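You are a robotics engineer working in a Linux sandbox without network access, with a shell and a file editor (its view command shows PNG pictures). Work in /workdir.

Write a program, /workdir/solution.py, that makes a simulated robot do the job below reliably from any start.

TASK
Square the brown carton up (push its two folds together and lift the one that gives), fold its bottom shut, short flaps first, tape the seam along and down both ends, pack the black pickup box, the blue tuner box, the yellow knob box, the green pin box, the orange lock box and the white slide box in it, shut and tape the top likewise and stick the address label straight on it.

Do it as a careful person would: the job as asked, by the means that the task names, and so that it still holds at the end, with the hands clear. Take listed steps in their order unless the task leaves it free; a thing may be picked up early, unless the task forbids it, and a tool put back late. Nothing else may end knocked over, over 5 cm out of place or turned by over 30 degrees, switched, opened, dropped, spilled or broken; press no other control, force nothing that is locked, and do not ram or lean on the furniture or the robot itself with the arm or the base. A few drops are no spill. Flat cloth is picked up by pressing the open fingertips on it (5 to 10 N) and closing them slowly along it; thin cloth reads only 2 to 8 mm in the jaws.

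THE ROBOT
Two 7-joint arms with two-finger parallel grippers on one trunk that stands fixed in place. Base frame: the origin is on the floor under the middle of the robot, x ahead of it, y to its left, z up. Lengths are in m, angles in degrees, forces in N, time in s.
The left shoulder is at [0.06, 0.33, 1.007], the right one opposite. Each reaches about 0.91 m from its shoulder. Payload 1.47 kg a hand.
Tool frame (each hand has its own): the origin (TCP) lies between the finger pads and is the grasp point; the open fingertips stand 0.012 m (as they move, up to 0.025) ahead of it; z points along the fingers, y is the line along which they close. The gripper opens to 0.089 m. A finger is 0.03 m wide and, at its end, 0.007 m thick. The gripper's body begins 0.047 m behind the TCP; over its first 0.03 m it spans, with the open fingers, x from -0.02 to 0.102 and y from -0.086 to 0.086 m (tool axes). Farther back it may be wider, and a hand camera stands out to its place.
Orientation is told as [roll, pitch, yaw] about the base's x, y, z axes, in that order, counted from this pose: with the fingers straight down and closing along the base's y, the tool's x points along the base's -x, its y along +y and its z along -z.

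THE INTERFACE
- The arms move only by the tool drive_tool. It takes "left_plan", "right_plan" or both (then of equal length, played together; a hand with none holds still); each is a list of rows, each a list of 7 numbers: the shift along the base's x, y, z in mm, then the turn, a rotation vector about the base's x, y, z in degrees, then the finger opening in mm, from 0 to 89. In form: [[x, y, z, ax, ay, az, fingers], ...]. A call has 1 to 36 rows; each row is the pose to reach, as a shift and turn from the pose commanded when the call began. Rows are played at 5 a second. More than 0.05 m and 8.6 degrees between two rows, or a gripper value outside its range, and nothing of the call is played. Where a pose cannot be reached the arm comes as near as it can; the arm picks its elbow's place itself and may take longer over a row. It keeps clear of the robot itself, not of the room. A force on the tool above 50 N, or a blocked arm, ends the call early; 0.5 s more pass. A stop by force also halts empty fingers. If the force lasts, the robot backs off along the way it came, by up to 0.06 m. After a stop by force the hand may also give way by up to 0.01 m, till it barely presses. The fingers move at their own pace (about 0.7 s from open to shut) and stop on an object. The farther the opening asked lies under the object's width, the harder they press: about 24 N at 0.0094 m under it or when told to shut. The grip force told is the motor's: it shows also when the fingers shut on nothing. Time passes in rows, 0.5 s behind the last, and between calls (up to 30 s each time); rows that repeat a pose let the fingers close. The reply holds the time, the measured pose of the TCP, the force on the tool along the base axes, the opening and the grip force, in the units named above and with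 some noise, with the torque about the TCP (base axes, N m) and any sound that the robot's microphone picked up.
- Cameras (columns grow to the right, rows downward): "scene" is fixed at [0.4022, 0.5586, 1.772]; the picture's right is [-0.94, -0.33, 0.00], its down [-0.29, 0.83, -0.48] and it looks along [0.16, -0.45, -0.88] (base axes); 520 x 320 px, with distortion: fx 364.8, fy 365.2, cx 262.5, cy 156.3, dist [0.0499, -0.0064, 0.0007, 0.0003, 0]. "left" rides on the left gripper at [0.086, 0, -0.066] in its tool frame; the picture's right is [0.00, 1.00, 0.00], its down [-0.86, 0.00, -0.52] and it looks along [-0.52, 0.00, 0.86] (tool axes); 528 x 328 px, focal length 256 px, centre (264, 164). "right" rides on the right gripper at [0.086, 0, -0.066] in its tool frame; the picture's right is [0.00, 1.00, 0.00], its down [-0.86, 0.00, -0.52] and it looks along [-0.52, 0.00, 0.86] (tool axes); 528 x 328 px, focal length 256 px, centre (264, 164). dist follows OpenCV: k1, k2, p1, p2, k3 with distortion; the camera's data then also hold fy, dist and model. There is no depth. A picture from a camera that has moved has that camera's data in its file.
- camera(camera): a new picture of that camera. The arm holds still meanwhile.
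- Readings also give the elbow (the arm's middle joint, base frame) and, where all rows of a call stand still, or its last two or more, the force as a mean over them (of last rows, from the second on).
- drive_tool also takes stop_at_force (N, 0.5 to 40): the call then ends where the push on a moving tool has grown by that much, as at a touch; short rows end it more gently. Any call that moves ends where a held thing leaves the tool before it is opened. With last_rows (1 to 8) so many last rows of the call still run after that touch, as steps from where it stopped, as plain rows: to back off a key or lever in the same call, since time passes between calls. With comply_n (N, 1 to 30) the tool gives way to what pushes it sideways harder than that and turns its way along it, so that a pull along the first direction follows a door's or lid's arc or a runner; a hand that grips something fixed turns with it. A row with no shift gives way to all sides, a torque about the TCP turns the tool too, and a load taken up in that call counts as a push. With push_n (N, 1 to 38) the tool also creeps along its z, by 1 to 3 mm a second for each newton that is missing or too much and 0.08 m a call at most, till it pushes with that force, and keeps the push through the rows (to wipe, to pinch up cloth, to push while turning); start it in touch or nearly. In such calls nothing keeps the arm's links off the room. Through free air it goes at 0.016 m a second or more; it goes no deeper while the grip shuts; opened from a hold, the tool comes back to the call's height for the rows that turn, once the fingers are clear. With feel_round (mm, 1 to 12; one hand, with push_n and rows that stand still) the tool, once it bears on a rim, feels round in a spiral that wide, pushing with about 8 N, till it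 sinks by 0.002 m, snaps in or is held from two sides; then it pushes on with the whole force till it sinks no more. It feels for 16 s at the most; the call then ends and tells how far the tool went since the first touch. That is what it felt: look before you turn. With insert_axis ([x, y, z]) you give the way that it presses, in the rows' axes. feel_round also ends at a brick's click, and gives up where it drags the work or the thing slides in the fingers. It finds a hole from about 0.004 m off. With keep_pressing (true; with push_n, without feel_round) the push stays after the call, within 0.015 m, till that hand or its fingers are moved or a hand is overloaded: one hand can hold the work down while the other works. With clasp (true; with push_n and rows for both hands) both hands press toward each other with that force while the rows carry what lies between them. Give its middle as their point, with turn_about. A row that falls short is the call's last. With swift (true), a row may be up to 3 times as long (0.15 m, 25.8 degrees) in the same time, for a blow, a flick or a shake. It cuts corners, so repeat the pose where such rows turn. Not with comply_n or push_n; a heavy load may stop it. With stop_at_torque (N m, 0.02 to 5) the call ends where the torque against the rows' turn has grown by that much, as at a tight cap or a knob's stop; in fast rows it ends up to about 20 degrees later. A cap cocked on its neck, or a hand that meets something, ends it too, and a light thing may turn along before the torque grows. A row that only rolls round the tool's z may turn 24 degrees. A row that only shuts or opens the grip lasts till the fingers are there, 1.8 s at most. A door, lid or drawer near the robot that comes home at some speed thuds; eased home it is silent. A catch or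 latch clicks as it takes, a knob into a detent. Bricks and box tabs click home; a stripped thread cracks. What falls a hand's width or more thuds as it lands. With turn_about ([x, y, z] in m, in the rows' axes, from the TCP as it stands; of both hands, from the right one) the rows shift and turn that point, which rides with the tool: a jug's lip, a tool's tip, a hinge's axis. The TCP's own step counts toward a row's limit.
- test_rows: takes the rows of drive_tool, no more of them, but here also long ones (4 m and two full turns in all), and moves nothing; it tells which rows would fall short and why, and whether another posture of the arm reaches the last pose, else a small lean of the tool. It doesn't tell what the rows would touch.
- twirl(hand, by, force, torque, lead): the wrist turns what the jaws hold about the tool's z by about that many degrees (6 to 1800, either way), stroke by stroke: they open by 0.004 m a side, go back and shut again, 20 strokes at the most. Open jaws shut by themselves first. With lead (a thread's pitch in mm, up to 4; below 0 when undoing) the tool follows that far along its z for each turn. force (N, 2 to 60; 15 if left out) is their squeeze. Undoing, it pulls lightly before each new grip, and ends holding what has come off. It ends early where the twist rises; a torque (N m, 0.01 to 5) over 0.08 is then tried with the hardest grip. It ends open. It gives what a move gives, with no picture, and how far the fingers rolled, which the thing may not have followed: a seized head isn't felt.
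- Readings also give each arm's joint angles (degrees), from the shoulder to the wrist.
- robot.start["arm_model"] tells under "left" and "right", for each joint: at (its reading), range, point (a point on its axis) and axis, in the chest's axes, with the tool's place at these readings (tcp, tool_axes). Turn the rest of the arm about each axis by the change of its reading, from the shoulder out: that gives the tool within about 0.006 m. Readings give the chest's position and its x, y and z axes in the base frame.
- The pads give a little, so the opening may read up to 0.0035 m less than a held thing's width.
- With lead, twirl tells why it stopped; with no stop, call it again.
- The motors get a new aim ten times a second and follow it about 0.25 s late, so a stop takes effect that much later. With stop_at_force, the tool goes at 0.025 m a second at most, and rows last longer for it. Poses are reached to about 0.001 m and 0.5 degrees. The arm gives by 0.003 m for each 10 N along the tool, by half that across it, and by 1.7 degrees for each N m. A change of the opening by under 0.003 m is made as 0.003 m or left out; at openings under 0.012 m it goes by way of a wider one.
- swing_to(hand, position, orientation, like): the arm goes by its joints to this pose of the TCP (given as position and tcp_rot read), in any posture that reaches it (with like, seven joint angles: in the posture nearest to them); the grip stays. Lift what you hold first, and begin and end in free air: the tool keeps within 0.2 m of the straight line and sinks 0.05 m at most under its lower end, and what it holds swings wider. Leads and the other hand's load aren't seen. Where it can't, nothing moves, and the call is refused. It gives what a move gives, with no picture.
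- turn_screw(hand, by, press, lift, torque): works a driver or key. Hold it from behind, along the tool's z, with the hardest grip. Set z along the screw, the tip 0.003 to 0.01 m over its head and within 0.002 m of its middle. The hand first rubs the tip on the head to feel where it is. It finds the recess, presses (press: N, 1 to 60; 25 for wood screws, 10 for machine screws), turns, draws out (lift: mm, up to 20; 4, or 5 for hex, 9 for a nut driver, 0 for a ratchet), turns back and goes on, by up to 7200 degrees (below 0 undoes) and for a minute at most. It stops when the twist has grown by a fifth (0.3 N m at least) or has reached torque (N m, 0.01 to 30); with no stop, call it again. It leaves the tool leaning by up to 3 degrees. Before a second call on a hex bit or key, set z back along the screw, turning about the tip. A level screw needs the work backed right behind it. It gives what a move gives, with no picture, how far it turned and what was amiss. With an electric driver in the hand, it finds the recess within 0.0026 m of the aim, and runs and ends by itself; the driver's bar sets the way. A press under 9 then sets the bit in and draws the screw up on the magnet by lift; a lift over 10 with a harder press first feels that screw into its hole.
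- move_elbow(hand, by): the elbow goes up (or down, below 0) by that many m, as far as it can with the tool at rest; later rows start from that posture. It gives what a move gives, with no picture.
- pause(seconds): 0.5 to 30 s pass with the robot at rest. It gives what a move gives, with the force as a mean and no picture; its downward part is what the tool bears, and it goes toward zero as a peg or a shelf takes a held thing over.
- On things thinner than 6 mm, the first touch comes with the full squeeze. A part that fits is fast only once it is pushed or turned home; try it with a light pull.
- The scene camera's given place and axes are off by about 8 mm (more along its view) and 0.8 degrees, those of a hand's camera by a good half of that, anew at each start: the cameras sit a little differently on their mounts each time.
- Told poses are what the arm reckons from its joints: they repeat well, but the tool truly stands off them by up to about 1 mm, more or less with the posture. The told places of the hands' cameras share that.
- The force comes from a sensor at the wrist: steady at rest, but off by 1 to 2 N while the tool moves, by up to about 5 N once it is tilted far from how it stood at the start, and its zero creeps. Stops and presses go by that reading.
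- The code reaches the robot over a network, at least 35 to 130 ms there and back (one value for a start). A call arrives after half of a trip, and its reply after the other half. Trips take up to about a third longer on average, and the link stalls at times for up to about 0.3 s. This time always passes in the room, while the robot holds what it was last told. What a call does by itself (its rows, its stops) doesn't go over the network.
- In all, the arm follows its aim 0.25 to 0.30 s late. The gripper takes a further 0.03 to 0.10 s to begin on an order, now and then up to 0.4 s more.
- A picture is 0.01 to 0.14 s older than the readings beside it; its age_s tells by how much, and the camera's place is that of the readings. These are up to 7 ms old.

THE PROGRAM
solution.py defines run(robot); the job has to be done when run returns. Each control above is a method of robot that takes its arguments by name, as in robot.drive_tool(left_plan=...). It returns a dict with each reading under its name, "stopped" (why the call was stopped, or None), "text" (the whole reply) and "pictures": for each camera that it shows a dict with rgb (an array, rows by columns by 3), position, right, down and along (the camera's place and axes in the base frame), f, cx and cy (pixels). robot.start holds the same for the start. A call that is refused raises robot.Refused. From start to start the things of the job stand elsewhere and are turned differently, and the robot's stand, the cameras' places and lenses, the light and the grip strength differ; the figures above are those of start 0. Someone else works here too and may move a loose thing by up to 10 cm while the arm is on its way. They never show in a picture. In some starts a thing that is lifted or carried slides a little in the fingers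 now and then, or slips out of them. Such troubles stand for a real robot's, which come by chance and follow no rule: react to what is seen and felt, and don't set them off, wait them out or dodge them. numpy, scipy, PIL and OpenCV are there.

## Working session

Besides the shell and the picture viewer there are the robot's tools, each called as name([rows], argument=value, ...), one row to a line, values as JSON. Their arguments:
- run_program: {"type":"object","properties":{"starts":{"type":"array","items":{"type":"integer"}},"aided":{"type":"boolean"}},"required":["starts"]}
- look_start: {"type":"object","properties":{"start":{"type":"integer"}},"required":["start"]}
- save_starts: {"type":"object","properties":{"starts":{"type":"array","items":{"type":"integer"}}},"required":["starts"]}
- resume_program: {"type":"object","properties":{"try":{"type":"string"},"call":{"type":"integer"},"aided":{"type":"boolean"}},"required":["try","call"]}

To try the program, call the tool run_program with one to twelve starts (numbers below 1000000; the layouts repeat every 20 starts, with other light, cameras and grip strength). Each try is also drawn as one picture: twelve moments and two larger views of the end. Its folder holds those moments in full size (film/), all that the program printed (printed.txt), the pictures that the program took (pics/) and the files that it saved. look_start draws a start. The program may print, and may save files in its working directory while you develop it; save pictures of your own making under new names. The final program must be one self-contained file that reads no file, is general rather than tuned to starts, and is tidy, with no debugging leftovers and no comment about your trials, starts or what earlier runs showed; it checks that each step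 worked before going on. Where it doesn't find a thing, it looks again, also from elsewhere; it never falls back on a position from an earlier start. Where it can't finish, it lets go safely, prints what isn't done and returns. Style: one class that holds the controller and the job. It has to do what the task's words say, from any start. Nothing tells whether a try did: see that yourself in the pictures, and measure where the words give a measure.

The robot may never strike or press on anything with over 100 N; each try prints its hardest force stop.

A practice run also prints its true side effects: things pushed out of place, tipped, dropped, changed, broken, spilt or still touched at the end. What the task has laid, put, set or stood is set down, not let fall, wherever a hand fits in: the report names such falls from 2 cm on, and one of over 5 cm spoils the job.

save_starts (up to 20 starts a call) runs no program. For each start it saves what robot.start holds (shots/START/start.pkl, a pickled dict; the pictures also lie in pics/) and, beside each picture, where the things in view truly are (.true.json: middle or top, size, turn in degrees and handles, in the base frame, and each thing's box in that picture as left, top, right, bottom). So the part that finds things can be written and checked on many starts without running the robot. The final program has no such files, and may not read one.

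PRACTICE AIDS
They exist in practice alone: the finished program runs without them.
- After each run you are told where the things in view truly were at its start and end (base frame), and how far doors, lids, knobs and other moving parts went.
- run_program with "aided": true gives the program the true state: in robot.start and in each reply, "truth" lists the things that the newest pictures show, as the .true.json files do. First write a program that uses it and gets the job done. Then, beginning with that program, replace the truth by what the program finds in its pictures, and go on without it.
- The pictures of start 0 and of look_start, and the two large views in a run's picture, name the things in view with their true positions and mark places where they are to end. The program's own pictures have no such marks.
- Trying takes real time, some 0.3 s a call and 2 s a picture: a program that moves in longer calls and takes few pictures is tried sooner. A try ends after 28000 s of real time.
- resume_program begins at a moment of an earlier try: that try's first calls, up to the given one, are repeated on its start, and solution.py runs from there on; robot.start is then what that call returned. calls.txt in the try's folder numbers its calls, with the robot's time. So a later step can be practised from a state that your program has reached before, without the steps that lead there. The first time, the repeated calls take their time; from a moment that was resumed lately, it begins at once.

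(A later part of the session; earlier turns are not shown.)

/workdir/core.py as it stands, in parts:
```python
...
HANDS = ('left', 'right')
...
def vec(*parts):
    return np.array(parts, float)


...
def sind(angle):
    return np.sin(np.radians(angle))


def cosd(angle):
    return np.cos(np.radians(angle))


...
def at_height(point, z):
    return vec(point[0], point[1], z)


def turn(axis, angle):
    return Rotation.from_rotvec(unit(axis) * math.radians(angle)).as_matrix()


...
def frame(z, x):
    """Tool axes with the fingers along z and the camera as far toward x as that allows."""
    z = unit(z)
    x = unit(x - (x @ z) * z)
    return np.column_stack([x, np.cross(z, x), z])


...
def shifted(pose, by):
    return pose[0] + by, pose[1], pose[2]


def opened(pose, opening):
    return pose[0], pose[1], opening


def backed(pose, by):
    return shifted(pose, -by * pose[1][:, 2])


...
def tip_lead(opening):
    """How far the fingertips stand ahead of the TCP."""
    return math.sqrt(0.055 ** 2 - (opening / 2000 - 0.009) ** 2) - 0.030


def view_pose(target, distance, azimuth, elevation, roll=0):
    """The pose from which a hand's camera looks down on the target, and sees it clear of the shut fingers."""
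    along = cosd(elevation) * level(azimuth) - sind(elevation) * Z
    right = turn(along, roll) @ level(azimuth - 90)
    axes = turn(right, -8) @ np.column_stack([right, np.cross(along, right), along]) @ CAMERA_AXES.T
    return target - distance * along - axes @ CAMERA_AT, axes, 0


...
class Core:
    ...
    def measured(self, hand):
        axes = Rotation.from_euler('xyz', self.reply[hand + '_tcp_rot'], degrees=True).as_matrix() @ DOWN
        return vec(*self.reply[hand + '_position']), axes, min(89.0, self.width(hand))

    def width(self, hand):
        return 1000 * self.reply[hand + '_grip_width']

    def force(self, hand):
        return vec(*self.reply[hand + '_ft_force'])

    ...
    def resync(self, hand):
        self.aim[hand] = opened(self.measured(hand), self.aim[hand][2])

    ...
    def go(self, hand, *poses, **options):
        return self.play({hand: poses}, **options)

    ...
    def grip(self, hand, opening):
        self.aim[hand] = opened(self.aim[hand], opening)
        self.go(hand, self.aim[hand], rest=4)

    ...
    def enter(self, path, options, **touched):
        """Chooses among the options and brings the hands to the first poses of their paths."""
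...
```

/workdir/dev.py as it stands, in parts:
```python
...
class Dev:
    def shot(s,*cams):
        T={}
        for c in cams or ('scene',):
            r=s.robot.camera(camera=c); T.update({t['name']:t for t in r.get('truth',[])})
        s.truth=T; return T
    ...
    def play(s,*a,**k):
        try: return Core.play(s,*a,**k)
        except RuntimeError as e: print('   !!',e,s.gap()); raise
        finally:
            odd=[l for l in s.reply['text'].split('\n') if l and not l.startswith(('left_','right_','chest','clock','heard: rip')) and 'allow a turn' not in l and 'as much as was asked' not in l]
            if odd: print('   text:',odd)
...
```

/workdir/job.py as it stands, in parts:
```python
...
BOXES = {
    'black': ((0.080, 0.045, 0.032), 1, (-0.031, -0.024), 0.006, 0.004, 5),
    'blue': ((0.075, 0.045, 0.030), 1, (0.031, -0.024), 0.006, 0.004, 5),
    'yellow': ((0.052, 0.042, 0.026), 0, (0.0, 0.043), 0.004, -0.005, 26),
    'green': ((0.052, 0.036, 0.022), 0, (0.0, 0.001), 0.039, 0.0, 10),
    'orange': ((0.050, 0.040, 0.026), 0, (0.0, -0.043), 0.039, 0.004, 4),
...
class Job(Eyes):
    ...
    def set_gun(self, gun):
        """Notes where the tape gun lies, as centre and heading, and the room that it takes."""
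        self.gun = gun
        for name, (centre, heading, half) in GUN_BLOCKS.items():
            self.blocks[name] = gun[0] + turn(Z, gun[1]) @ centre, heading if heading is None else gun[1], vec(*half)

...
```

run_program(starts=[0,20,11], aided=true)

```text
start 0: the program ran to its end; ended at 134 s after 87 calls; force stops 0; side effects: none; picture: runs/080_start0/film.png
truly, at the start (base frame, m): brown carton middle [0.517, -0.08, 0.852], turned -62.0 degrees; black pickup box middle [0.469, 0.255, 0.866], turned -174.0 degrees; brown carton inside top [0.482, -0.099, 0.923], turned -62.0 degrees; blue tuner box middle [0.467, 0.383, 0.865], turned -179.0 degrees; yellow knob box middle [0.62, 0.334, 0.863], turned 26.0 degrees; green pin box middle [0.602, 0.229, 0.861], turned -17.0 degrees; orange lock box middle [0.621, 0.158, 0.863], turned -105.0 degrees; white slide box middle [0.532, 0.122, 0.865], turned 39.0 degrees; address label middle [0.72, 0.039, 0.932], turned -90.0 degrees; brown carton left bottom flap middle [0.432, -0.086, 0.858], turned to 0.0 degrees (shut 90.0, open 0.0); brown carton front bottom flap middle [0.445, -0.119, 0.852], turned to 0.0 degrees (shut 90.0, open 0.0); brown carton left wall middle [0.5, -0.049, 0.858], turned to 2.0 degrees (shut 90.0, open 0.0); brown carton back bottom flap middle [0.511, -0.242, 0.861], turned to 0.0 degrees (shut 90.0, open 0.0); brown carton left top flap middle [0.568, -0.013, 0.858], turned to 0.0 degrees (shut 90.0, open 0.0); brown carton back wall middle [0.583, -0.204, 0.861], turned to 178.0 degrees (shut 90.0, open 0.0); brown carton front top flap middle [0.588, -0.042, 0.852], turned to 0.0 degrees (shut 90.0, open 0.0)
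truly, at the end (base frame, m): brown carton middle [0.517, -0.08, 0.852], turned -62.0 degrees; black pickup box middle [0.469, 0.255, 0.866], turned -174.0 degrees; brown carton inside top [0.482, -0.099, 0.923], turned -62.0 degrees; blue tuner box middle [0.467, 0.383, 0.865], turned -179.0 degrees; yellow knob box middle [0.62, 0.334, 0.863], turned 26.0 degrees; green pin box middle [0.602, 0.229, 0.861], turned -17.0 degrees; orange lock box middle [0.621, 0.158, 0.863], turned -105.0 degrees; white slide box middle [0.532, 0.122, 0.865], turned 39.0 degrees; address label middle [0.718, 0.04, 0.932], turned -91.0 degrees; label feeder middle [0.771, 0.04, 0.893], turned -91.0 degrees; brown carton left top flap middle [0.568, -0.013, 0.858], turned to 0.0 degrees (shut 90.0, open 0.0); brown carton front top flap middle [0.588, -0.042, 0.852], turned to 0.0 degrees (shut 90.0, open 0.0); brown carton left wall middle [0.5, -0.049, 0.858], turned to 2.0 degrees (shut 90.0, open 0.0); brown carton back top flap middle [0.654, -0.165, 0.861], turned to 0.0 degrees (shut 90.0, open 0.0); brown carton left bottom flap middle [0.432, -0.086, 0.858], turned to 0.0 degrees (shut 90.0, open 0.0); brown carton front bottom flap middle [0.445, -0.119, 0.852], turned to 0.0 degrees (shut 90.0, open 0.0)
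truly, parts that move: brown carton left bottom flap turns from 90 (shut) to 0 (open) degrees: 0 at the start, 0 to 0 on the way, 0 at the end; brown carton front bottom flap turns from 90 (shut) to 0 (open) degrees: 0 at the start, 0 to 0 on the way, 0 at the end; brown carton left wall turns from 90 (shut) to 0 (open) degrees: 2 at the start, 2 to 2 on the way, 2 at the end; brown carton back bottom flap turns from 90 (shut) to 0 (open) degrees: 0 at the start, 0 to 0 on the way, 0 at the end; brown carton left top flap turns from 90 (shut) to 0 (open) degrees: 0 at the start, 0 to 0 on the way, 0 at the end; brown carton back wall turns from 90 (shut) to 0 (open) degrees: 178 at the start, 178 to 178 on the way, 178 at the end; brown carton front top flap turns from 90 (shut) to 0 (open) degrees: 0 at the start, 0 to 0 on the way, 0 at the end; brown carton back top flap turns from 90 (shut) to 0 (open) degrees: 0 at the start, 0 to 0 on the way, 0 at the end
{'under': 1, 'depth': 16} (([0.72, 0.039, 0.935], 0), array([ 0. ,  0.1, -0.2]))(([0.72, 0.039, 0.932], 0), array([0.2, 0. , 0.1])) w0.3 z0.3 x5.6 | {'under': 3, 'depth': 16} (([0.722, 0.039, 0.937], 0), array([-0.2,  0.2, -0.2]))(([0.72, 0.039, 0.932], 0), array([0. , 0.4, 0.3])) w0.3 z1.5 x4.6 | {'under': 6, 'depth': 16} (([0.724, 0.039, 0.94], 0), array([ 0.1, -0.1, -0.1]))(([0.72, 0.039, 0.931], 0), array([ 0. , -0.2,  0.2])) w0.3 z1.5 x6.5 | {'up': 4, 'depth': 16, 'stage': 10} stage w10.0 [-0.2 -0.1  0. ] w0.3 z-4.8 x5.2 | {'up': 4, 'depth': 16, 'stage': 6} stage w6.0 [ 0.  -0.1  0. ] w0.3 z0.0 x3.5 | {'up': 4, 'depth': 16, 'stage': 3} stage w4.1 [-0.1  0.  -0.1] w0.3 z0.0 x3.9 | {'up': 8, 'depth': 14}  w0.3 z-5.6 x4.9 | {'up': 8, 'depth': 14}  w0.3 z-3.1 x5.8 | {'up': 8, 'depth': 14}  w0.3 z-3.6 x6.9 | {'up':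 6, 'depth': 16}  w0.3 z-3.7 x8.0 | {'up': 6, 'depth': 16}  w0.3 z0.0 x7.5 | {'up': 6, 'depth': 16}  w0.3 z-0.1 x5.6 | {'up': 6, 'depth': 16}  w0.3 z0.1 x5.9 |

start 20: the program ran to its end; ended at 171 s after 112 calls; force stops 0; side effects: none; picture: runs/080_start20/film.png
truly, at the start (base frame, m): brown carton middle [0.517, -0.08, 0.852], turned -62.0 degrees; black pickup box middle [0.469, 0.255, 0.866], turned -174.0 degrees; brown carton inside top [0.482, -0.099, 0.923], turned -62.0 degrees; blue tuner box middle [0.467, 0.383, 0.865], turned -179.0 degrees; yellow knob box middle [0.62, 0.334, 0.863], turned 26.0 degrees; green pin box middle [0.602, 0.229, 0.861], turned -17.0 degrees; orange lock box middle [0.621, 0.158, 0.863], turned -105.0 degrees; white slide box middle [0.532, 0.122, 0.865], turned 39.0 degrees; address label middle [0.72, 0.039, 0.932], turned -90.0 degrees; brown carton left bottom flap middle [0.432, -0.086, 0.858], turned to 0.0 degrees (shut 90.0, open 0.0); brown carton front bottom flap middle [0.445, -0.119, 0.852], turned to 0.0 degrees (shut 90.0, open 0.0); brown carton left wall middle [0.5, -0.049, 0.858], turned to 2.0 degrees (shut 90.0, open 0.0); brown carton left top flap middle [0.568, -0.013, 0.858], turned to 0.0 degrees (shut 90.0, open 0.0); brown carton back bottom flap middle [0.511, -0.242, 0.861], turned to 0.0 degrees (shut 90.0, open 0.0); brown carton front top flap middle [0.588, -0.042, 0.852], turned to 0.0 degrees (shut 90.0, open 0.0); brown carton back wall middle [0.583, -0.204, 0.861], turned to 178.0 degrees (shut 90.0, open 0.0)
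truly, at the end (base frame, m): brown carton middle [0.517, -0.08, 0.852], turned -62.0 degrees; black pickup box middle [0.469, 0.255, 0.866], turned -174.0 degrees; brown carton inside top [0.482, -0.099, 0.923], turned -62.0 degrees; blue tuner box middle [0.467, 0.383, 0.865], turned -179.0 degrees; yellow knob box middle [0.62, 0.334, 0.863], turned 26.0 degrees; green pin box middle [0.602, 0.229, 0.861], turned -17.0 degrees; orange lock box middle [0.621, 0.158, 0.863], turned -105.0 degrees; white slide box middle [0.532, 0.122, 0.865], turned 39.0 degrees; address label middle [0.715, 0.04, 0.932], turned -90.0 degrees; label feeder middle [0.768, 0.04, 0.893], turned -90.0 degrees; brown carton left top flap middle [0.568, -0.013, 0.858], turned to 0.0 degrees (shut 90.0, open 0.0); brown carton front top flap middle [0.588, -0.042, 0.852], turned to 0.0 degrees (shut 90.0, open 0.0); brown carton left wall middle [0.5, -0.049, 0.858], turned to 2.0 degrees (shut 90.0, open 0.0); brown carton back top flap middle [0.654, -0.165, 0.861], turned to 0.0 degrees (shut 90.0, open 0.0); brown carton back wall middle [0.583, -0.204, 0.861], turned to 178.0 degrees (shut 90.0, open 0.0); brown carton left bottom flap middle [0.432, -0.086, 0.858], turned to 0.0 degrees (shut 90.0, open 0.0)
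truly, parts that move: brown carton left bottom flap turns from 90 (shut) to 0 (open) degrees: 0 at the start, 0 to 0 on the way, 0 at the end; brown carton front bottom flap turns from 90 (shut) to 0 (open) degrees: 0 at the start, 0 to 0 on the way, 0 at the end; brown carton left wall turns from 90 (shut) to 0 (open) degrees: 2 at the start, 2 to 2 on the way, 2 at the end; brown carton left top flap turns from 90 (shut) to 0 (open) degrees: 0 at the start, 0 to 0 on the way, 0 at the end; brown carton back bottom flap turns from 90 (shut) to 0 (open) degrees: 0 at the start, 0 to 0 on the way, 0 at the end; brown carton front top flap turns from 90 (shut) to 0 (open) degrees: 0 at the start, 0 to 0 on the way, 0 at the end; brown carton back wall turns from 90 (shut) to 0 (open) degrees: 178 at the start, 178 to 178 on the way, 178 at the end; brown carton back top flap turns from 90 (shut) to 0 (open) degrees: 0 at the start, 0 to 0 on the way, 0 at the end
{'push': (3, 0, 0)} [-8.6  4.4  0.2] w0.3 z0.2 x4.2 | {'push': (0, 4, 0)} [ 2.8 -4.5  0. ] w0.3 z-0.1 x3.9 | {'push': (0, 0, -4)} [-2.7  1.8  2.9] w0.3 z-0.1 x5.2 | {'up': 4, 'depth': 16, 'stage': 10} stage w9.9 [-0.1  0.   0.1] w0.3 z-4.2 x3.7 | {'up': 4, 'depth': 16, 'stage': 6} stage w6.1 [-0.1  0.   0.1] w0.3 z0.0 x4.3 | {'up': 4, 'depth': 16, 'stage': 3} stage w4.1 [0. 0. 0.] w0.3 z-0.1 x4.7 | {'under': 1, 'depth': 16} (([0.72, 0.039, 0.936], 0), array([ 0.2,  0. , -0.3]))(([0.719, 0.039, 0.932], 0), array([ 0.3, -0.1,  0. ])) w0.3 z1.6 x2.0 | {'under': 3, 'depth': 16} (([0.722, 0.039, 0.938], 0), array([ 0. ,  0. , -0.2]))(([0.719, 0.039, 0.932], 0), array([0.2, 0. , 0. ])) w0.3 z0.1 x7.0 | {'under': 6, 'depth': 16} (([0.725, 0.039, 0.94], 0), array([-0.5,  0.3, -0.2]))(([0.719, 0.039, 0.932], 0), array([0.2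, 0. , 0.1])) w0.3 z0.4 x6.0 | {'up': 8, 'depth': 14}  w0.3 z-5.6 x3.9 | {'up': 8, 'depth': 14}  w0.3 z-4.5 x6.3 | {'up': 8, 'depth': 14}  w0.3 z-5.8 x6.0 | {'up': 6, 'depth': 16}  w0.3 z-5.1 x4.9 | {'up': 6, 'depth': 16}  w0.3 z0.1 x6.2 | {'up': 6, 'depth': 16}  w0.3 z-0.1 x3.8 | {'up': 6, 'depth': 16}  w0.3 z0.1 x4.1 |

start 11: the program ran to its end; ended at 109 s after 68 calls; force stops 0; side effects: none; picture: runs/080_start11/film.png
truly, at the start (base frame, m): brown carton middle [0.609, -0.307, 0.852], turned -73.0 degrees; black pickup box middle [0.533, -0.079, 0.866], turned -76.0 degrees; brown carton inside top [0.571, -0.319, 0.923], turned -73.0 degrees; blue tuner box middle [0.53, 0.041, 0.865], turned 27.0 degrees; yellow knob box middle [0.653, -0.102, 0.863], turned 97.0 degrees; green pin box middle [0.556, 0.146, 0.861], turned -28.0 degrees; orange lock box middle [0.642, 0.131, 0.863], turned -10.0 degrees; white slide box middle [0.684, 0.014, 0.865], turned -92.0 degrees; address label middle [0.77, -0.161, 0.932], turned -90.0 degrees; brown carton left bottom flap middle [0.524, -0.297, 0.858], turned to 0.0 degrees (shut 90.0, open 0.0); brown carton front bottom flap middle [0.531, -0.332, 0.852], turned to 0.0 degrees (shut 90.0, open 0.0); brown carton left wall middle [0.598, -0.274, 0.858], turned to 2.0 degrees (shut 90.0, open 0.0)
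truly, at the end (base frame, m): black pickup box middle [0.533, -0.079, 0.866], turned -76.0 degrees; brown carton inside top [0.571, -0.319, 0.923], turned -73.0 degrees; blue tuner box middle [0.53, 0.041, 0.865], turned 27.0 degrees; yellow knob box middle [0.653, -0.102, 0.863], turned 97.0 degrees; green pin box middle [0.556, 0.146, 0.861], turned -28.0 degrees; orange lock box middle [0.642, 0.131, 0.863], turned -10.0 degrees; white slide box middle [0.684, 0.014, 0.865], turned -92.0 degrees; address label middle [0.769, -0.16, 0.931], turned -91.0 degrees; label feeder middle [0.822, -0.161, 0.893], turned -91.0 degrees; brown carton left top flap middle [0.672, -0.251, 0.858], turned to 0.0 degrees (shut 90.0, open 0.0); brown carton front top flap middle [0.686, -0.283, 0.852], turned to 0.0 degrees (shut 90.0, open 0.0); brown carton left wall middle [0.598, -0.274, 0.858], turned to 2.0 degrees (shut 90.0, open 0.0); brown carton left bottom flap middle [0.524, -0.297, 0.858], turned to 0.0 degrees (shut 90.0, open 0.0); brown carton back top flap middle [0.728, -0.417, 0.861], turned to 0.0 degrees (shut 90.0, open 0.0); brown carton front bottom flap middle [0.531, -0.332, 0.852], turned to 0.0 degrees (shut 90.0, open 0.0); brown carton back wall middle [0.65, -0.441, 0.861], turned to 178.0 degrees (shut 90.0, open 0.0)
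truly, parts that move: brown carton left bottom flap turns from 90 (shut) to 0 (open) degrees: 0 at the start, 0 to 0 on the way, 0 at the end; brown carton front bottom flap turns from 90 (shut) to 0 (open) degrees: 0 at the start, 0 to 0 on the way, 0 at the end; brown carton left wall turns from 90 (shut) to 0 (open) degrees: 2 at the start, 2 to 2 on the way, 2 at the end; brown carton left top flap turns from 90 (shut) to 0 (open) degrees: 0 at the start, 0 to 0 on the way, 0 at the end; brown carton front top flap turns from 90 (shut) to 0 (open) degrees: 0 at the start, 0 to 0 on the way, 0 at the end; brown carton back top flap turns from 90 (shut) to 0 (open) degrees: 0 at the start, 0 to 0 on the way, 0 at the end; brown carton back wall turns from 90 (shut) to 0 (open) degrees: 178 at the start, 178 to 178 on the way, 178 at the end
{'up': 8, 'depth': 14}  w0.3 z-1.5 x2.7 | {'up': 8, 'depth': 14}  w0.3 z-3.8 x3.8 | {'up': 8, 'depth': 14}  w0.3 z-4.3 x5.0 | {'up': 6, 'depth': 16}  w0.3 z-4.2 x2.9 | {'up': 6, 'depth': 16}  w0.3 z-5.7 x3.5 | {'up': 6, 'depth': 16}  w0.3 z0.3 x7.1 | {'up': 6, 'depth': 16}  w0.3 z0.0 x3.7 | {'under': 1, 'depth': 16} (([0.769, -0.16, 0.934], 0), array([-0.2, -0.2,  0.1]))(([0.769, -0.16, 0.931], 0), array([-0.3,  0. ,  0.1])) w0.3 z2.6 x5.5 | {'under': 3, 'depth': 16} (([0.769, -0.16, 0.937], 0), array([ 0. , -0.3, -0.2]))(([0.769, -0.16, 0.931], 0), array([-0.1, -0.2,  0.1])) w0.3 z2.0 x7.0 | {'under': 6, 'depth': 16} (([0.769, -0.16, 0.94], 0), array([-0.1,  0. ,  0.3]))(([0.769, -0.16, 0.931], 0), array([ 0. , -0.3, -0.1])) w0.3 z2.1 x6.5 |
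```

```bash
cd /workdir
cat > solution.py <<'EOF'
import sys,os; sys.path.insert(0,'/workdir')
from job import *
from dev import Dev,layout
class J(Dev,Job): quiet=True
def run(robot):
    n=int(os.getcwd().split('start')[-1])
    s=J(robot); T={t['name']:t for t in robot.start['truth']}; L=vec(*T['address label']['centre'])
    for b in BOXES:
        t=([T[k] for k in T if k.startswith(b+' ')] or [None])[0]
        if t: s.blocks[b]=(vec(*t['centre']),t['yaw'],vec(*t['size'])/2)
    s.blocks['feeder']=(at_height(L+vec(.053,0,0),.891),0,vec(.06,.06,.04)); s.set_gun((at_height(L+vec(-.12,-.46,0),.879),3))
    s.play({h:[opened(s.aim[h],0)] for h in HANDS},rest=4); print('empty',s.width('left'),s.width('right'))
    def pinch(side,opening=0,tilt=5,depth=18,up=0,roll=0):
        z=cosd(tilt)*X-sind(tilt)*Z
        return L-.01*X+up/1000*Z-.02*Y-z*(.02-depth/1000+tip_lead(0)),turn(z,roll)@frame(z,side*Y),opening
    def path(h,o):
        if h=='right': return [view_pose(L-.015*X-.036*Y,.15,o[0],o[1],o[2])]
        return [backed(pinch(o,24),.06),pinch(o,24)]
    H='left'; o=s.enter(path,{H:[1],'right':[(90,e,r) for e in (8,14) for r in (180,90,-90)]},feeder=0)[H]
    for c in [dict(up=0,depth=16)]+[dict(up=6,depth=16)]*4+[dict(up=2)]*3:
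        s.go(H,pinch(o,24,**c),step=.01,rest=2); F0=s.force(H); z0=1000*(s.measured(H)[0]-pinch(o,24,**c)[0])
        s.grip(H,0); p=s.aim[H]; F1=s.force(H)-F0; w=s.width(H); z1=1000*(s.measured(H)[0]-pinch(o,24,**c)[0])
        T=s.shot('right'); t=T.get('address label')
        s.go(H,shifted(p,vec(-.002,0,0)),rest=2); F2=s.force(H)-F0
        print(c,z0.round(1),z1.round(1),f'w{w:.1f}',F0.round(1),F1.round(1),f'x{F2[0]:.1f}',t and (t['centre'],t['tilt'],t['foot_top_z']))
        if abs(F2[0])<1.2: return
        s.go(H,p); s.grip(H,24)
EOF
```

```text
(no output)
```

run_program(starts=[0], aided=true)

```text
start 0: the program ran to its end; ended at 93 s after 68 calls; force stops 0; side effects: none; picture: runs/081_start0/film.png
truly, at the start (base frame, m): brown carton middle [0.517, -0.08, 0.852], turned -62.0 degrees; black pickup box middle [0.469, 0.255, 0.866], turned -174.0 degrees; brown carton inside top [0.482, -0.099, 0.923], turned -62.0 degrees; blue tuner box middle [0.467, 0.383, 0.865], turned -179.0 degrees; yellow knob box middle [0.62, 0.334, 0.863], turned 26.0 degrees; green pin box middle [0.602, 0.229, 0.861], turned -17.0 degrees; orange lock box middle [0.621, 0.158, 0.863], turned -105.0 degrees; white slide box middle [0.532, 0.122, 0.865], turned 39.0 degrees; address label middle [0.72, 0.039, 0.932], turned -90.0 degrees; brown carton left bottom flap middle [0.432, -0.086, 0.858], turned to 0.0 degrees (shut 90.0, open 0.0); brown carton front bottom flap middle [0.445, -0.119, 0.852], turned to 0.0 degrees (shut 90.0, open 0.0); brown carton left wall middle [0.5, -0.049, 0.858], turned to 2.0 degrees (shut 90.0, open 0.0); brown carton back bottom flap middle [0.511, -0.242, 0.861], turned to 0.0 degrees (shut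 90.0, open 0.0); brown carton left top flap middle [0.568, -0.013, 0.858], turned to 0.0 degrees (shut 90.0, open 0.0); brown carton back wall middle [0.583, -0.204, 0.861], turned to 178.0 degrees (shut 90.0, open 0.0); brown carton front top flap middle [0.588, -0.042, 0.852], turned to 0.0 degrees (shut 90.0, open 0.0)
truly, at the end (base frame, m): brown carton middle [0.517, -0.08, 0.852], turned -62.0 degrees; black pickup box middle [0.469, 0.255, 0.866], turned -174.0 degrees; brown carton inside top [0.482, -0.099, 0.923], turned -62.0 degrees; blue tuner box middle [0.467, 0.383, 0.865], turned -179.0 degrees; yellow knob box middle [0.62, 0.334, 0.863], turned 26.0 degrees; green pin box middle [0.602, 0.229, 0.861], turned -17.0 degrees; orange lock box middle [0.621, 0.158, 0.863], turned -105.0 degrees; white slide box middle [0.532, 0.122, 0.865], turned 39.0 degrees; address label middle [0.718, 0.041, 0.931], turned -91.0 degrees; label feeder middle [0.771, 0.04, 0.893], turned -91.0 degrees; brown carton front top flap middle [0.588, -0.042, 0.852], turned to 0.0 degrees (shut 90.0, open 0.0); brown carton left top flap middle [0.568, -0.013, 0.858], turned to 0.0 degrees (shut 90.0, open 0.0); brown carton back top flap middle [0.654, -0.165, 0.861], turned to 0.0 degrees (shut 90.0, open 0.0); brown carton left wall middle [0.5, -0.049, 0.858], turned to 2.0 degrees (shut 90.0, open 0.0); brown carton back wall middle [0.583, -0.204, 0.861], turned to 178.0 degrees (shut 90.0, open 0.0); brown carton left bottom flap middle [0.432, -0.086, 0.858], turned to 0.0 degrees (shut 90.0, open 0.0)
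truly, parts that move: brown carton left bottom flap turns from 90 (shut) to 0 (open) degrees: 0 at the start, 0 to 0 on the way, 0 at the end; brown carton front bottom flap turns from 90 (shut) to 0 (open) degrees: 0 at the start, 0 to 0 on the way, 0 at the end; brown carton left wall turns from 90 (shut) to 0 (open) degrees: 2 at the start, 2 to 2 on the way, 2 at the end; brown carton back bottom flap turns from 90 (shut) to 0 (open) degrees: 0 at the start, 0 to 0 on the way, 0 at the end; brown carton left top flap turns from 90 (shut) to 0 (open) degrees: 0 at the start, 0 to 0 on the way, 0 at the end; brown carton back wall turns from 90 (shut) to 0 (open) degrees: 178 at the start, 178 to 178 on the way, 178 at the end; brown carton front top flap turns from 90 (shut) to 0 (open) degrees: 0 at the start, 0 to 0 on the way, 0 at the end; brown carton back top flap turns from 90 (shut) to 0 (open) degrees: 0 at the start, 0 to 0 on the way, 0 at the end
empty 0.0 0.0
{'up': 0, 'depth': 16} [ 0.1  0.9 -1. ] [-0.   0.9 -0.2] w0.3 [ 0.  -0.4  1.7] [-0.1  0.1  2.5] x4.4 ([0.72, 0.039, 0.932], 0, [0.931, 0.933])
{'up': 6, 'depth': 16} [-0.1  1.  -0.3] [ 0.3  1.2 -2.9] w0.3 [ 0.  -0.5  1.6] [ 0.1  1.8 -3.7] x3.4 ([0.721, 0.039, 0.935], 1, [0.933, 0.937])
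{'up': 6, 'depth': 16} [ 0.1  1.6 -2.7] [ 0.2  1.5 -5.7] w0.3 [-0.1 -0.5  1.5] [ 0.7 -1.  -3.4] x4.2 ([0.72, 0.039, 0.933], 0, [0.931, 0.934])
{'up': 6, 'depth': 16} [ 0.9  2.2 -3.2] [ 1.4  2.3 -4.4] w0.3 [ 0.  -0.5  1.7] [ 2.4 -1.5 -5.2] x6.6 ([0.72, 0.04, 0.934], 1, [0.932, 0.936])
{'up': 6, 'depth': 16} [ 0.8  3.8 -5.5] [ 0.8  3.7 -6.2] w0.3 [ 0.1 -0.5  1.9] [0. 0. 0.] x7.5 ([0.719, 0.041, 0.933], 0, [0.931, 0.934])
{'up': 2} [ 0.1  0.5 -0.2] [-0.   0.7 -1.8] w0.3 [-0.1 -0.5  1.3] [-0.2  0.4 -2.4] x2.7 ([0.718, 0.041, 0.933], 0, [0.931, 0.934])
{'up': 2} [-0.2  0.7 -2.8] [-0.4  0.5 -2.2] w0.3 [ 0.1 -0.6  1.5] [-0.1 -1.2  0.1] x4.4 ([0.718, 0.041, 0.932], 0, [0.931, 0.934])
{'up': 2} [-0.6  0.5 -2. ] [-0.6  0.5 -2. ] w0.3 [-0.2 -0.4  1.6] [-0.3  0.1  0. ] x4.7 ([0.718, 0.041, 0.933], 0, [0.931, 0.934])
```

```bash
cd /workdir
python - <<'EOF'
import cv2,numpy as np,glob
fs=sorted(glob.glob('runs/081_start0/pics/*_right.png'))[1:]
print(len(fs))
ims=[cv2.resize(cv2.imread(f)[130:260,170:360],None,fx=2.6,fy=2.6,interpolation=cv2.INTER_CUBIC) for f in [fs[0],fs[1],fs[4],fs[7]]]
cv2.imwrite('v/a.png',np.vstack([np.hstack(ims[:2]),np.hstack(ims[2:])]))
EOF
```

```text
8
```

View /workdir/v/a.png

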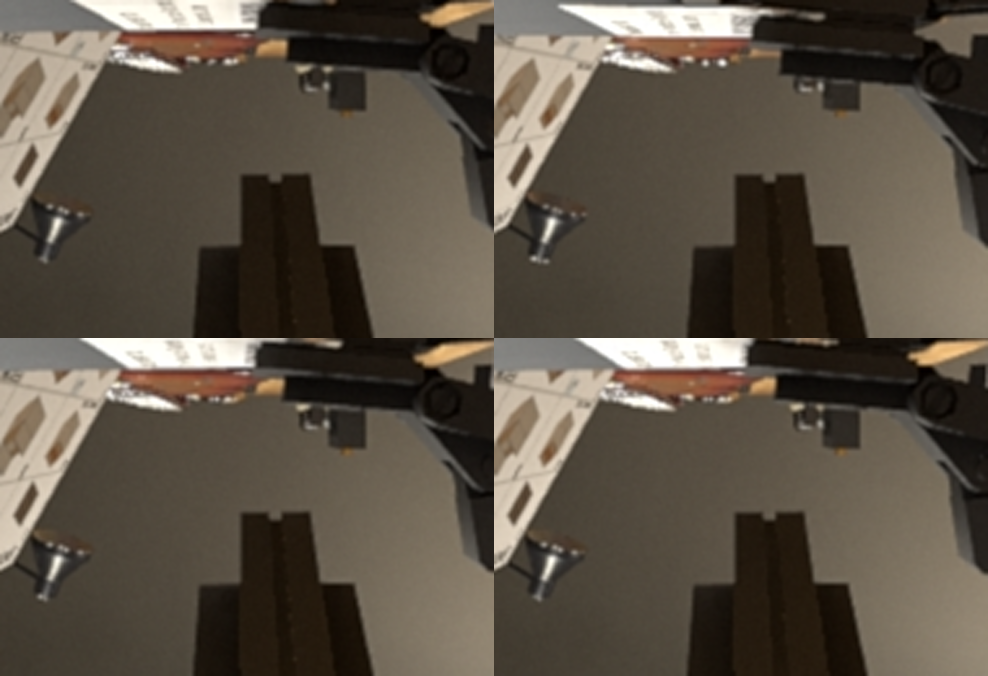

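```bash
cd /workdir && python - <<'EOF'
import cv2,numpy as np,glob
fs=sorted(glob.glob('runs/081_start0/pics/*_right.png'))[1:]
ims=[cv2.resize(cv2.imread(f)[80:180,170:360][::-1,::-1],None,fx=3,fy=3,interpolation=cv2.INTER_CUBIC) for f in [fs[0],fs[1],fs[3],fs[4]]]
ims=[(255*(i/255)**.6).astype(np.uint8) for i in ims]
cv2.imwrite('v/a.png',np.vstack([np.hstack(ims[:2]),np.hstack(ims[2:])]))
EOF
```

```text
(no output)
```

View /workdir/v/a.png

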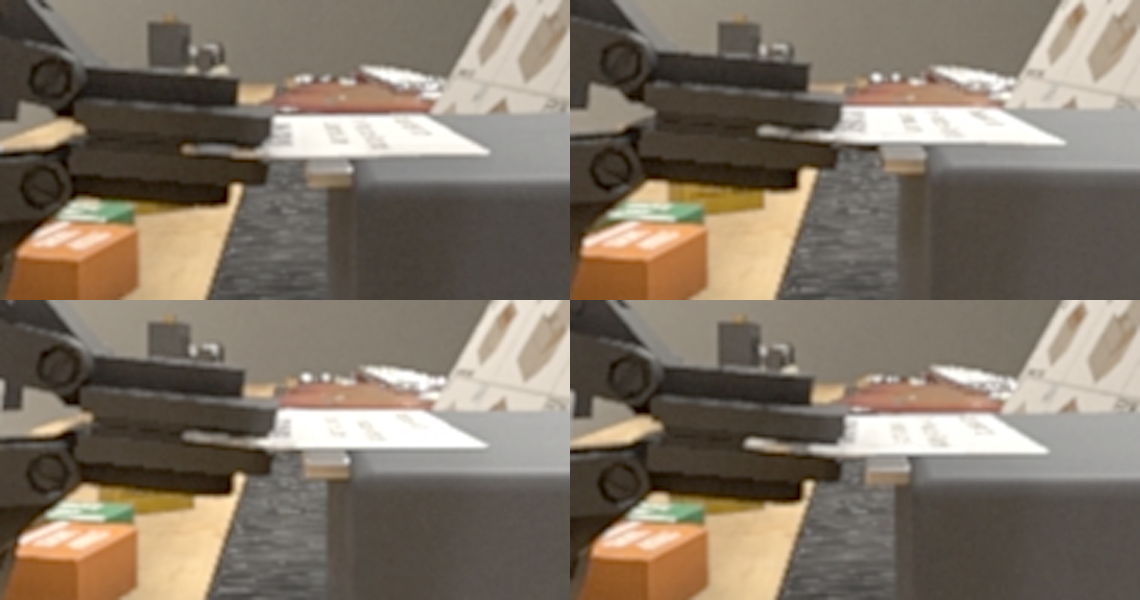

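```bash
cd /workdir && for r in runs/05[3-8]_* runs/06[01]_* runs/073_*; do echo "== $r"; cut -c1-170 $r/printed.txt | head -24; done 2>/dev/null | head -150; ls runs/056_*
```

```text
== runs/053_start0
tilt 30 [0.721, 0.039, 0.936] 0 [0.931, 0.942] feeder [0.773, 0.039, 0.893] F [ 2.7 -1.9  5.9] w 0.3 []
tilt 45 [0.723, 0.039, 0.938] 0 [0.931, 0.946] feeder [0.773, 0.039, 0.893] F [ 0.3 -0.8  6.9] w 0.3 []
Traceback (most recent call last):
  File "solution.py", line 12, in run
    s.go('left',*[carried(p0,hinge,turn(Y,a-15),hinge) for a in (t-10,t-5,t)],rest=1); look(f'tilt {t}')
    ~~~~^^^^^^^^^^^^^^^^^^^^^^^^^^^^^^^^^^^^^^^^^^^^^^^^^^^^^^^^^^^^^^^^^^^^^^^^^^^^^
  File "/workdir/core.py", line 324, in go
    return self.play({hand: poses}, **options)
           ~~~~~~~~~^^^^^^^^^^^^^^^^^^^^^^^^^^
  File "/workdir/core.py", line 319, in play
    raise RuntimeError(f'a move ended early ({why or short.group(0)})')
RuntimeError: a move ended early (row 3: the arm is stretched; short by 0.005 m and 8.0)
== runs/054_start0
tilt 30 [0.721, 0.039, 0.936] 0 [0.931, 0.941] feeder [0.773, 0.039, 0.893] F [ 2.2 -1.3  6.2] w 0.3 []
tilt 45 [0.723, 0.039, 0.938] 0 [0.931, 0.946] feeder [0.773, 0.039, 0.893] F [ 2.2 -2.4  6.2] w 0.3 []
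pull 0 [0.723, 0.039, 0.938] 0 [0.931, 0.946] feeder [0.773, 0.039, 0.893] F [ 5.4 -2.2  4.6] w 0.3 []
pull 1 [0.723, 0.039, 0.938] 0 [0.931, 0.946] feeder [0.773, 0.039, 0.893] F [10.3 -4.3 -0.1] w 0.3 []
pull 2 [0.721, 0.039, 0.939] 0 [0.931, 0.946] feeder [0.772, 0.039, 0.893] F [11.7 -3.7 -3.4] w 0.3 []
pull 3 [0.72, 0.04, 0.939] 0 [0.931, 0.946] feeder [0.77, 0.039, 0.893] F [10.6 -2.9 -5.5] w 0.3 []
pull 4 [0.717, 0.04, 0.939] 0 [0.931, 0.946] feeder [0.767, 0.039, 0.893] F [ 7.7 -1.2 -7.5] w 0.3 []
pull 5 [0.714, 0.041, 0.939] 0 [0.931, 0.947] feeder [0.764, 0.04, 0.893] F [  5.8  -0.3 -10.6] w 0.3 []
pull 6 [0.712, 0.041, 0.94] 0 [0.932, 0.947] feeder [0.762, 0.04, 0.894] F [  5.5  -0.5 -12.3] w 0.3 []
== runs/055_start16
   run: [-1, 0] cost 13.5 L 12.7 R 0.7 gap 78
       l: strain 0.6@3.0/4 q=[15, 55, 38, 42, -32, 88, -50] short 7 feeder 37@0.5 | r: strain 0.1@0.0/1 q=[-35, 48, 32, 93, 66, 83, -132] short 0 table 34@0.0
2 shut [0.67, -0.011, 0.934] 0 [0.931, 0.937] fd [0.723, -0.011, 0.893] F [-0.4 -0.3  0.2] []
2 tilt 40 [0.672, -0.011, 0.938] 0 [0.931, 0.945] fd [0.723, -0.011, 0.893] F [-0.6 -0.7 -0.2] []
2 tilt 60 [0.675, -0.011, 0.94] 0 [0.931, 0.949] fd [0.723, -0.011, 0.893] F [-0.5 -1.2  0.1] []
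2 tilt 75 [0.677, -0.011, 0.941] 0 [0.931, 0.951] fd [0.723, -0.011, 0.893] F [-0.6 -1.3  0.5] []
2 tilt 88 [0.679, -0.011, 0.942] 0 [0.931, 0.952] fd [0.723, -0.011, 0.893] F [-2.2  0.2  0.9] []
2 pull 0 [0.679, -0.011, 0.942] 0 [0.931, 0.952] fd [0.723, -0.011, 0.893] F [-0.2 -1.2 -2.9] []
2 pull 1 [0.679, -0.011, 0.942] 0 [0.931, 0.952] fd [0.723, -0.011, 0.893] F [-0.7 -0.6 -5.3] []
2 pull 2 [0.68, -0.011, 0.942] 0 [0.931, 0.952] fd [0.723, -0.011, 0.893] F [-1.7  0.7 -5.7] []
2 pull 3 [0.68, -0.011, 0.942] 0 [0.931, 0.952] fd [0.723, -0.011, 0.893] F [-0.4 -0.3 -6.2] []
2 pull 4 [0.67, -0.011, 0.931] 0 [0.931, 0.932] fd [0.723, -0.011, 0.893] F [-1.1 -0.6  0.4] []
2 pull 5 [0.67, -0.011, 0.931] 0 [0.931, 0.932] fd [0.723, -0.011, 0.893] F [-0.6 -0.7  0.9] []
== runs/055_start19
0 shut [0.62, -0.011, 0.932] 0 [0.931, 0.932] fd [0.673, -0.011, 0.893] F [ 1.3 -1.9  0. ] []
0 pull 0 [0.62, -0.011, 0.932] 0 [0.931, 0.932] fd [0.673, -0.011, 0.893] F [ 4.3 -0.8 -0.1] []
0 pull 1 [0.619, -0.011, 0.932] 0 [0.931, 0.932] fd [0.672, -0.011, 0.893] F [ 8.6 -2.8 -0.1] []
0 pull 2 [0.617, -0.01, 0.932] 0 [0.931, 0.932] fd [0.67, -0.011, 0.893] F [11.  -2.5 -0.1] []
0 pull 3 [0.613, -0.01, 0.932] 0 [0.931, 0.932] fd [0.666, -0.011, 0.893] F [ 8.8 -0.6 -0.1] []
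0 pull 4 [0.611, -0.009, 0.932] 0 [0.931, 0.932] fd [0.664, -0.01, 0.893] F [ 9.3 -1.4 -0.3] []
0 pull 5 [0.607, -0.009, 0.932] 0 [0.931, 0.932] fd [0.66, -0.01, 0.893] F [7.7 0.  0.2] []
== runs/055_start7
1 shut [0.62, -0.061, 0.933] 0 [0.931, 0.936] fd [0.673, -0.061, 0.893] F [ 0.5 -1.6  0. ] []
1 pull 0 [0.62, -0.061, 0.934] 0 [0.931, 0.936] fd [0.673, -0.061, 0.893] F [-2.4  1.1 -3.2] []
1 pull 1 [0.622, -0.061, 0.936] 1 [0.933, 0.94] fd [0.674, -0.061, 0.895] F [-2.8  0.2 -8.2] []
1 pull 2 [0.624, -0.061, 0.939] 3 [0.935, 0.943] fd [0.675, -0.061, 0.896] F [-2.5 -0.5 -8.3] []
1 pull 3 [0.625, -0.061, 0.941] 4 [0.936, 0.945] fd [0.676, -0.061, 0.897] F [-3.5  1.7 -7.7] []
1 pull 4 [0.627, -0.061, 0.943] 5 [0.938, 0.948] fd [0.676, -0.061, 0.898] F [-0.7  0.4 -9.5] []
1 pull 5 [0.628, -0.061, 0.944] 5 [0.939, 0.95] fd [0.677, -0.061, 0.899] F [-0.5  0.  -9.3] []
== runs/056_start19
   posture asked [ -2.   1.  34.  96.   7.  73. -45.] got [ 17.   1.  15.  96.   7.  74. -45.]
shut [0.62, -0.011, 0.934] 0 [0.931, 0.937] fd [0.673, -0.011, 0.893] F [-3.5  3.1  0.2] 23.5 ["left joints allow a turn about the tool's z of: [360.0, -140.0]"]
pull 0 [0.62, -0.011, 0.934] 0 [0.931, 0.937] fd [0.673, -0.011, 0.893] F [ 3.5 -1.2 -4.2] 23.3 ["left joints allow a turn about the tool's z of: [360.0, -140.0]"]
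pull 1 [0.62, -0.011, 0.934] 0 [0.931, 0.937] fd [0.673, -0.011, 0.893] F [10.2 -3.3 -6.3] 24.0 ["left joints allow a turn about the tool's z of: [360.0, -140.0]"]
pull 2 [0.62, -0.011, 0.934] 0 [0.931, 0.938] fd [0.673, -0.011, 0.893] F [14.6 -4.2 -8.4] 23.9 ["left joints allow a turn about the tool's z of: [360.0, -140.0]"]
pull 3 [0.62, -0.011, 0.934] 0 [0.931, 0.938] fd [0.673, -0.011, 0.893] F [ 18.5  -5.4 -11.8] 23.3 ["left joints allow a turn about the tool's z of: [360.0, -140.0]"]
pull 4 [0.619, -0.009, 0.934] 0 [0.931, 0.938] fd [0.672, -0.01, 0.893] F [ 20.   -4.4 -13.5] 23.8 ["left joints allow a turn about the tool's z of: [360.0, -140.0]"]
pull 5 [0.618, -0.008, 0.935] 0 [0.931, 0.938] fd [0.671, -0.009, 0.893] F [ 19.9  -2.1 -14.8] 23.9 ["left joints allow a turn about the tool's z of: [360.0, -140.0]"]
pull 6 [0.618, -0.008, 0.935] 0 [0.931, 0.939] fd [0.67, -0.009, 0.893] F [ 21.   -1.2 -14.8] 22.8 ["left joints allow a turn about the tool's z of: [360.0, -140.0]"]
pull 7 [0.618, -0.007, 0.936] 0 [0.931, 0.941] fd [0.67, -0.009, 0.893] F [ 19.4  -1.2 -15.9] 24.7 ["left joints allow a turn about the tool's z of: [240.0, -140.0]"]
pull 8 [0.618, -0.008, 0.937] 0 [0.931, 0.943] fd [0.67, -0.009, 0.893] F [ 17.5   0.4 -13.8] 23.9 ["left joints allow a turn about the tool's z of: [240.0, -140.0]"]
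pull 9 [0.617, -0.007, 0.932] 0 [0.931, 0.932] fd [0.67, -0.009, 0.893] F [ 0.   0.3 -0.7] 22.9 ["left joints allow a turn about the tool's z of: [240.0, -140.0]"]
== runs/057_start19
   run: [1, 0] cost 9.2 L 0.8 R 8.4 gap 65
       r: strain 2.3@2.0/4 q=[-14, 51, 62, 131, -159, 102, 43] short 3 table 8@2.0 | l: strain 0.1@0.0/1 q=[-40, 43, 40, 107, 68, 76, -138] short 0 table 27@0.0
   posture asked [ -18.    4.   24.  118.   49.   88. -131.] got [  -6.    4.   12.  117.   49.   89. -132.]
shut [0.62, -0.011, 0.933] 0 [0.931, 0.936] fd [0.673, -0.011, 0.893] F [-2.6 -2.   0. ] []
back [0.619, -0.012, 0.933] 0 [0.931, 0.936] fd [0.672, -0.011, 0.893] F [8.1 3.4 0.1] []
side [0.619, -0.011, 0.933] 0 [0.931, 0.935] fd [0.672, -0.011, 0.893] F [ -8.7 -11.5   1.9] []
side2 [0.618, -0.012, 0.933] 0 [0.931, 0.936] fd [0.671, -0.012, 0.893] F [-0.6  5.8  0.3] []
up [0.62, -0.011, 0.935] 1 [0.933, 0.938] fd [0.672, -0.011, 0.895] F [-2.5 -2.4 -7.8] []
down [0.618, -0.011, 0.933] 0 [0.931, 0.936] fd [0.671, -0.011, 0.893] F [-6.  -4.5  0.1] []
push [0.619, -0.011, 0.934] 0 [0.931, 0.936] fd [0.671, -0.011, 0.894] F [-10.9  -5.2  -2.9] []
bent down [0.618, -0.011, 0.931] 0 [0.929, 0.932] fd [0.671, -0.011, 0.893] F [-5.5 -3.  -5.1] []
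bent up [0.621, -0.011, 0.938] 0 [0.931, 0.945] fd [0.671, -0.011, 0.893] F [ 0.9  2.2 -7.2] []
open [0.618, -0.011, 0.932] 0 [0.931, 0.933] fd [0.671, -0.011, 0.893] F [0.3 0.5 0.2] []
away [0.618, -0.011, 0.931] 0 [0.931, 0.932] fd [0.671, -0.011, 0.893] F [-0.1  0.7  0.5] []
== runs/058_start14
(1, 15)
shut [0.621, -0.111, 0.935] 0 [0.931, 0.939] fd [0.673, -0.111, 0.893] F [-0.6  1.5  0.6] []
pull 0 [0.621, -0.111, 0.935] 0 [0.931, 0.939] fd [0.673, -0.111, 0.893] F [ 3.2 -2.2 -2.7] []
pull 1 [0.621, -0.111, 0.935] 0 [0.931, 0.939] fd [0.673, -0.111, 0.893] F [ 7.9 -4.3 -6. ] []
== runs/060_start19
shut 0.019 [0.62, -0.011, 0.933] 0 [0.931, 0.936] fd [0.673, -0.011, 0.893] F [-1.6  1.4 -0.1] 0.4 []
pull [0.619, -0.011, 0.934] 0 [0.931, 0.936] fd [0.672, -0.011, 0.893] F [ 8.8 -2.9 -6.3] 0.4 []
shut 0.023 [0.619, -0.011, 0.934] 0 [0.931, 0.936] fd [0.672, -0.011, 0.893] F [-0.5  0.  -2.1] 0.8 []
pull [0.618, -0.009, 0.934] 0 [0.931, 0.936] fd [0.671, -0.01, 0.893] F [ 7.4 -1.6 -7.9] 0.8 []
   posture asked [  0.  -2.  50. 131. -83.  49. -63.] got [ 15.  -1.  34. 131. -83.  50. -63.]
tilt 50 [0.619, -0.009, 0.939] 0 [0.931, 0.947] fd [0.671, -0.01, 0.893] F [ 5.  -2.8 -8.5] 0.4 []
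tilt 70 [0.619, -0.009, 0.941] 0 [0.931, 0.951] fd [0.671, -0.01, 0.893] F [-2.8  1.1 -6. ] 0.4 []
tilt 85 [0.619, -0.009, 0.942] 0 [0.931, 0.952] fd [0.671, -0.01, 0.893] F [-4.7  1.2 -3.8] 0.4 []
tilt 95 [0.619, -0.009, 0.942] 0 [0.931, 0.952] fd [0.671, -0.01, 0.893] F [-4.   0.6 -3.3] 0.4 []
== runs/061_start19
shut 0.021 [0.62, -0.011, 0.932] 0 [0.931, 0.932] fd [0.673, -0.011, 0.893] F [ 1.  -0.2  0. ] 0.4 []
pull [0.619, -0.011, 0.932] 0 [0.931, 0.932] fd [0.672, -0.011, 0.893] F [ 7.5 -3.  -7. ] 0.4 []
shut 0.023 [0.619, -0.011, 0.932] 0 [0.931, 0.932] fd [0.672, -0.011, 0.893] F [-1.2  0.8 -0.1] 0.4 []
pull [0.619, -0.01, 0.932] 0 [0.931, 0.932] fd [0.672, -0.011, 0.893] F [ 6.7 -2.  -6.5] 0.4 []
shut 0.0245 [0.619, -0.01, 0.931] 0 [0.931, 0.932] fd [0.672, -0.011, 0.893] F [ 0.8 -0.5 -9.7] 3.6 []
pull [0.618, -0.009, 0.933] 1 [0.933, 0.934] fd [0.671, -0.01, 0.895] F [  5.3  -0.1 -14.5] 3.6 []
== runs/073_start0
shut [0.72, 0.039, 0.934] 0 fd [0.773, 0.039, 0.893] F [ 0.5 -0.7 -0.2] 0.3
out [0.72, 0.039, 0.934] 0 fd [0.773, 0.039, 0.893] F [ 7.2 -0.3 -0.1] 0.3
up45 [0.72, 0.039, 0.934] 0 fd [0.773, 0.039, 0.893] F [ 7.2 -0.3 -3.9] 0.3
up [0.722, 0.039, 0.936] 1 fd [0.774, 0.039, 0.895] F [  2.7   0.7 -11.7] 0.3
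down [0.72, 0.039, 0.934] 0 fd [0.773, 0.039, 0.893] F [ 3.9  0.4 -6.1] 0.3
down2 [0.72, 0.039, 0.933] 0 fd [0.773, 0.039, 0.893] F [1.6 0.4 3.3] 0.3
calls.txt
film
film.png
pics
printed.txt
solution.py
```

```bash
cd /workdir && cat > solution.py <<'EOF'
import sys,os; sys.path.insert(0,'/workdir')
from job import *
from dev import Dev,layout
class J(Dev,Job): quiet=True
def run(robot):
    n=int(os.getcwd().split('start')[-1]); rng=np.random.default_rng(n)
    s=J(robot); T={t['name']:t for t in robot.start['truth']}; L=vec(*T['address label']['centre']); L[2]=.9314
    for b in BOXES:
        t=([T[k] for k in T if k.startswith(b+' ')] or [None])[0]
        if t: s.blocks[b]=(vec(*t['centre']),t['yaw'],vec(*t['size'])/2)
    s.blocks['feeder']=(at_height(L+vec(.053,0,0),.891),0,vec(.06,.06,.04)); s.set_gun((at_height(L+vec(-.12,-.46,0),.879),3))
    s.play({h:[opened(s.aim[h],0)] for h in HANDS},rest=4)
    def pinch(side,opening=0,tilt=5,depth=18,up=0):
        z=cosd(tilt)*X-sind(tilt)*Z
        return L-.01*X+up/1000*Z-z*(.02-depth/1000+tip_lead(0)),frame(z,side*Y),opening
    def path(h,o): return [backed(pinch(o,24),.06),pinch(o,24)]
    H='left'; o=s.enter(path,{H:[1,-1]},feeder=0)[H]
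    def settle(p):
        s.go(H,p,step=.01,rest=2); s.resync(H); s.go(H,p,rest=2)
    def free(F0):
        p=s.aim[H]; s.go(H,shifted(p,vec(-.0015,0,0)),rest=2); f=(s.force(H)-F0)[0]
        if abs(f)<1: s.go(H,shifted(p,vec(-.004,0,0)),rest=2); f=(s.force(H)-F0)[0]
        if abs(f)<1:
            t=s.shot('scene').get('address label'); print('FREE',t and (t['centre'],t['tilt'],t['foot_top_z'])); return True
        s.go(H,p)
    if n==0:
        settle(pinch(o,24,0,21.5)); F0=s.force(H); s.grip(H,0); p=s.aim[H]
        for dn in (4,8,12,16,20,24):
            s.go(H,shifted(p,-dn/1000*Z),step=.004,rest=3); f=s.force(H)-F0; t=s.shot('scene').get('address label'); print(dn,f.round(1),s.width(H),t and (t['centre'],t['tilt']))
            if f[2]>33: break
        s.go(H,p,step=.004,rest=2)
        if free(F0): return
        s.grip(H,24)
    for k in range(60):
        c=dict(up=round(rng.choice([-1,1,1])*rng.uniform(1.5,6),1),depth=round(rng.uniform(16,20),1),tilt=int(rng.choice([0,5,15])))
        settle(pinch(o,24,**c)); F0=s.force(H); s.grip(H,0); z=(s.force(H)-F0)[2]
        print(*c.values(),f'z{z:.0f}',end=' | ')
        if abs(z)<1.5 and free(F0): return
        s.grip(H,24)
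        if k%5==4:
            t=s.shot('scene').get('label feeder')
            if t: L[:2]=t['centre'][0]-.053,t['centre'][1]
EOF
```

```text
(no output)
```

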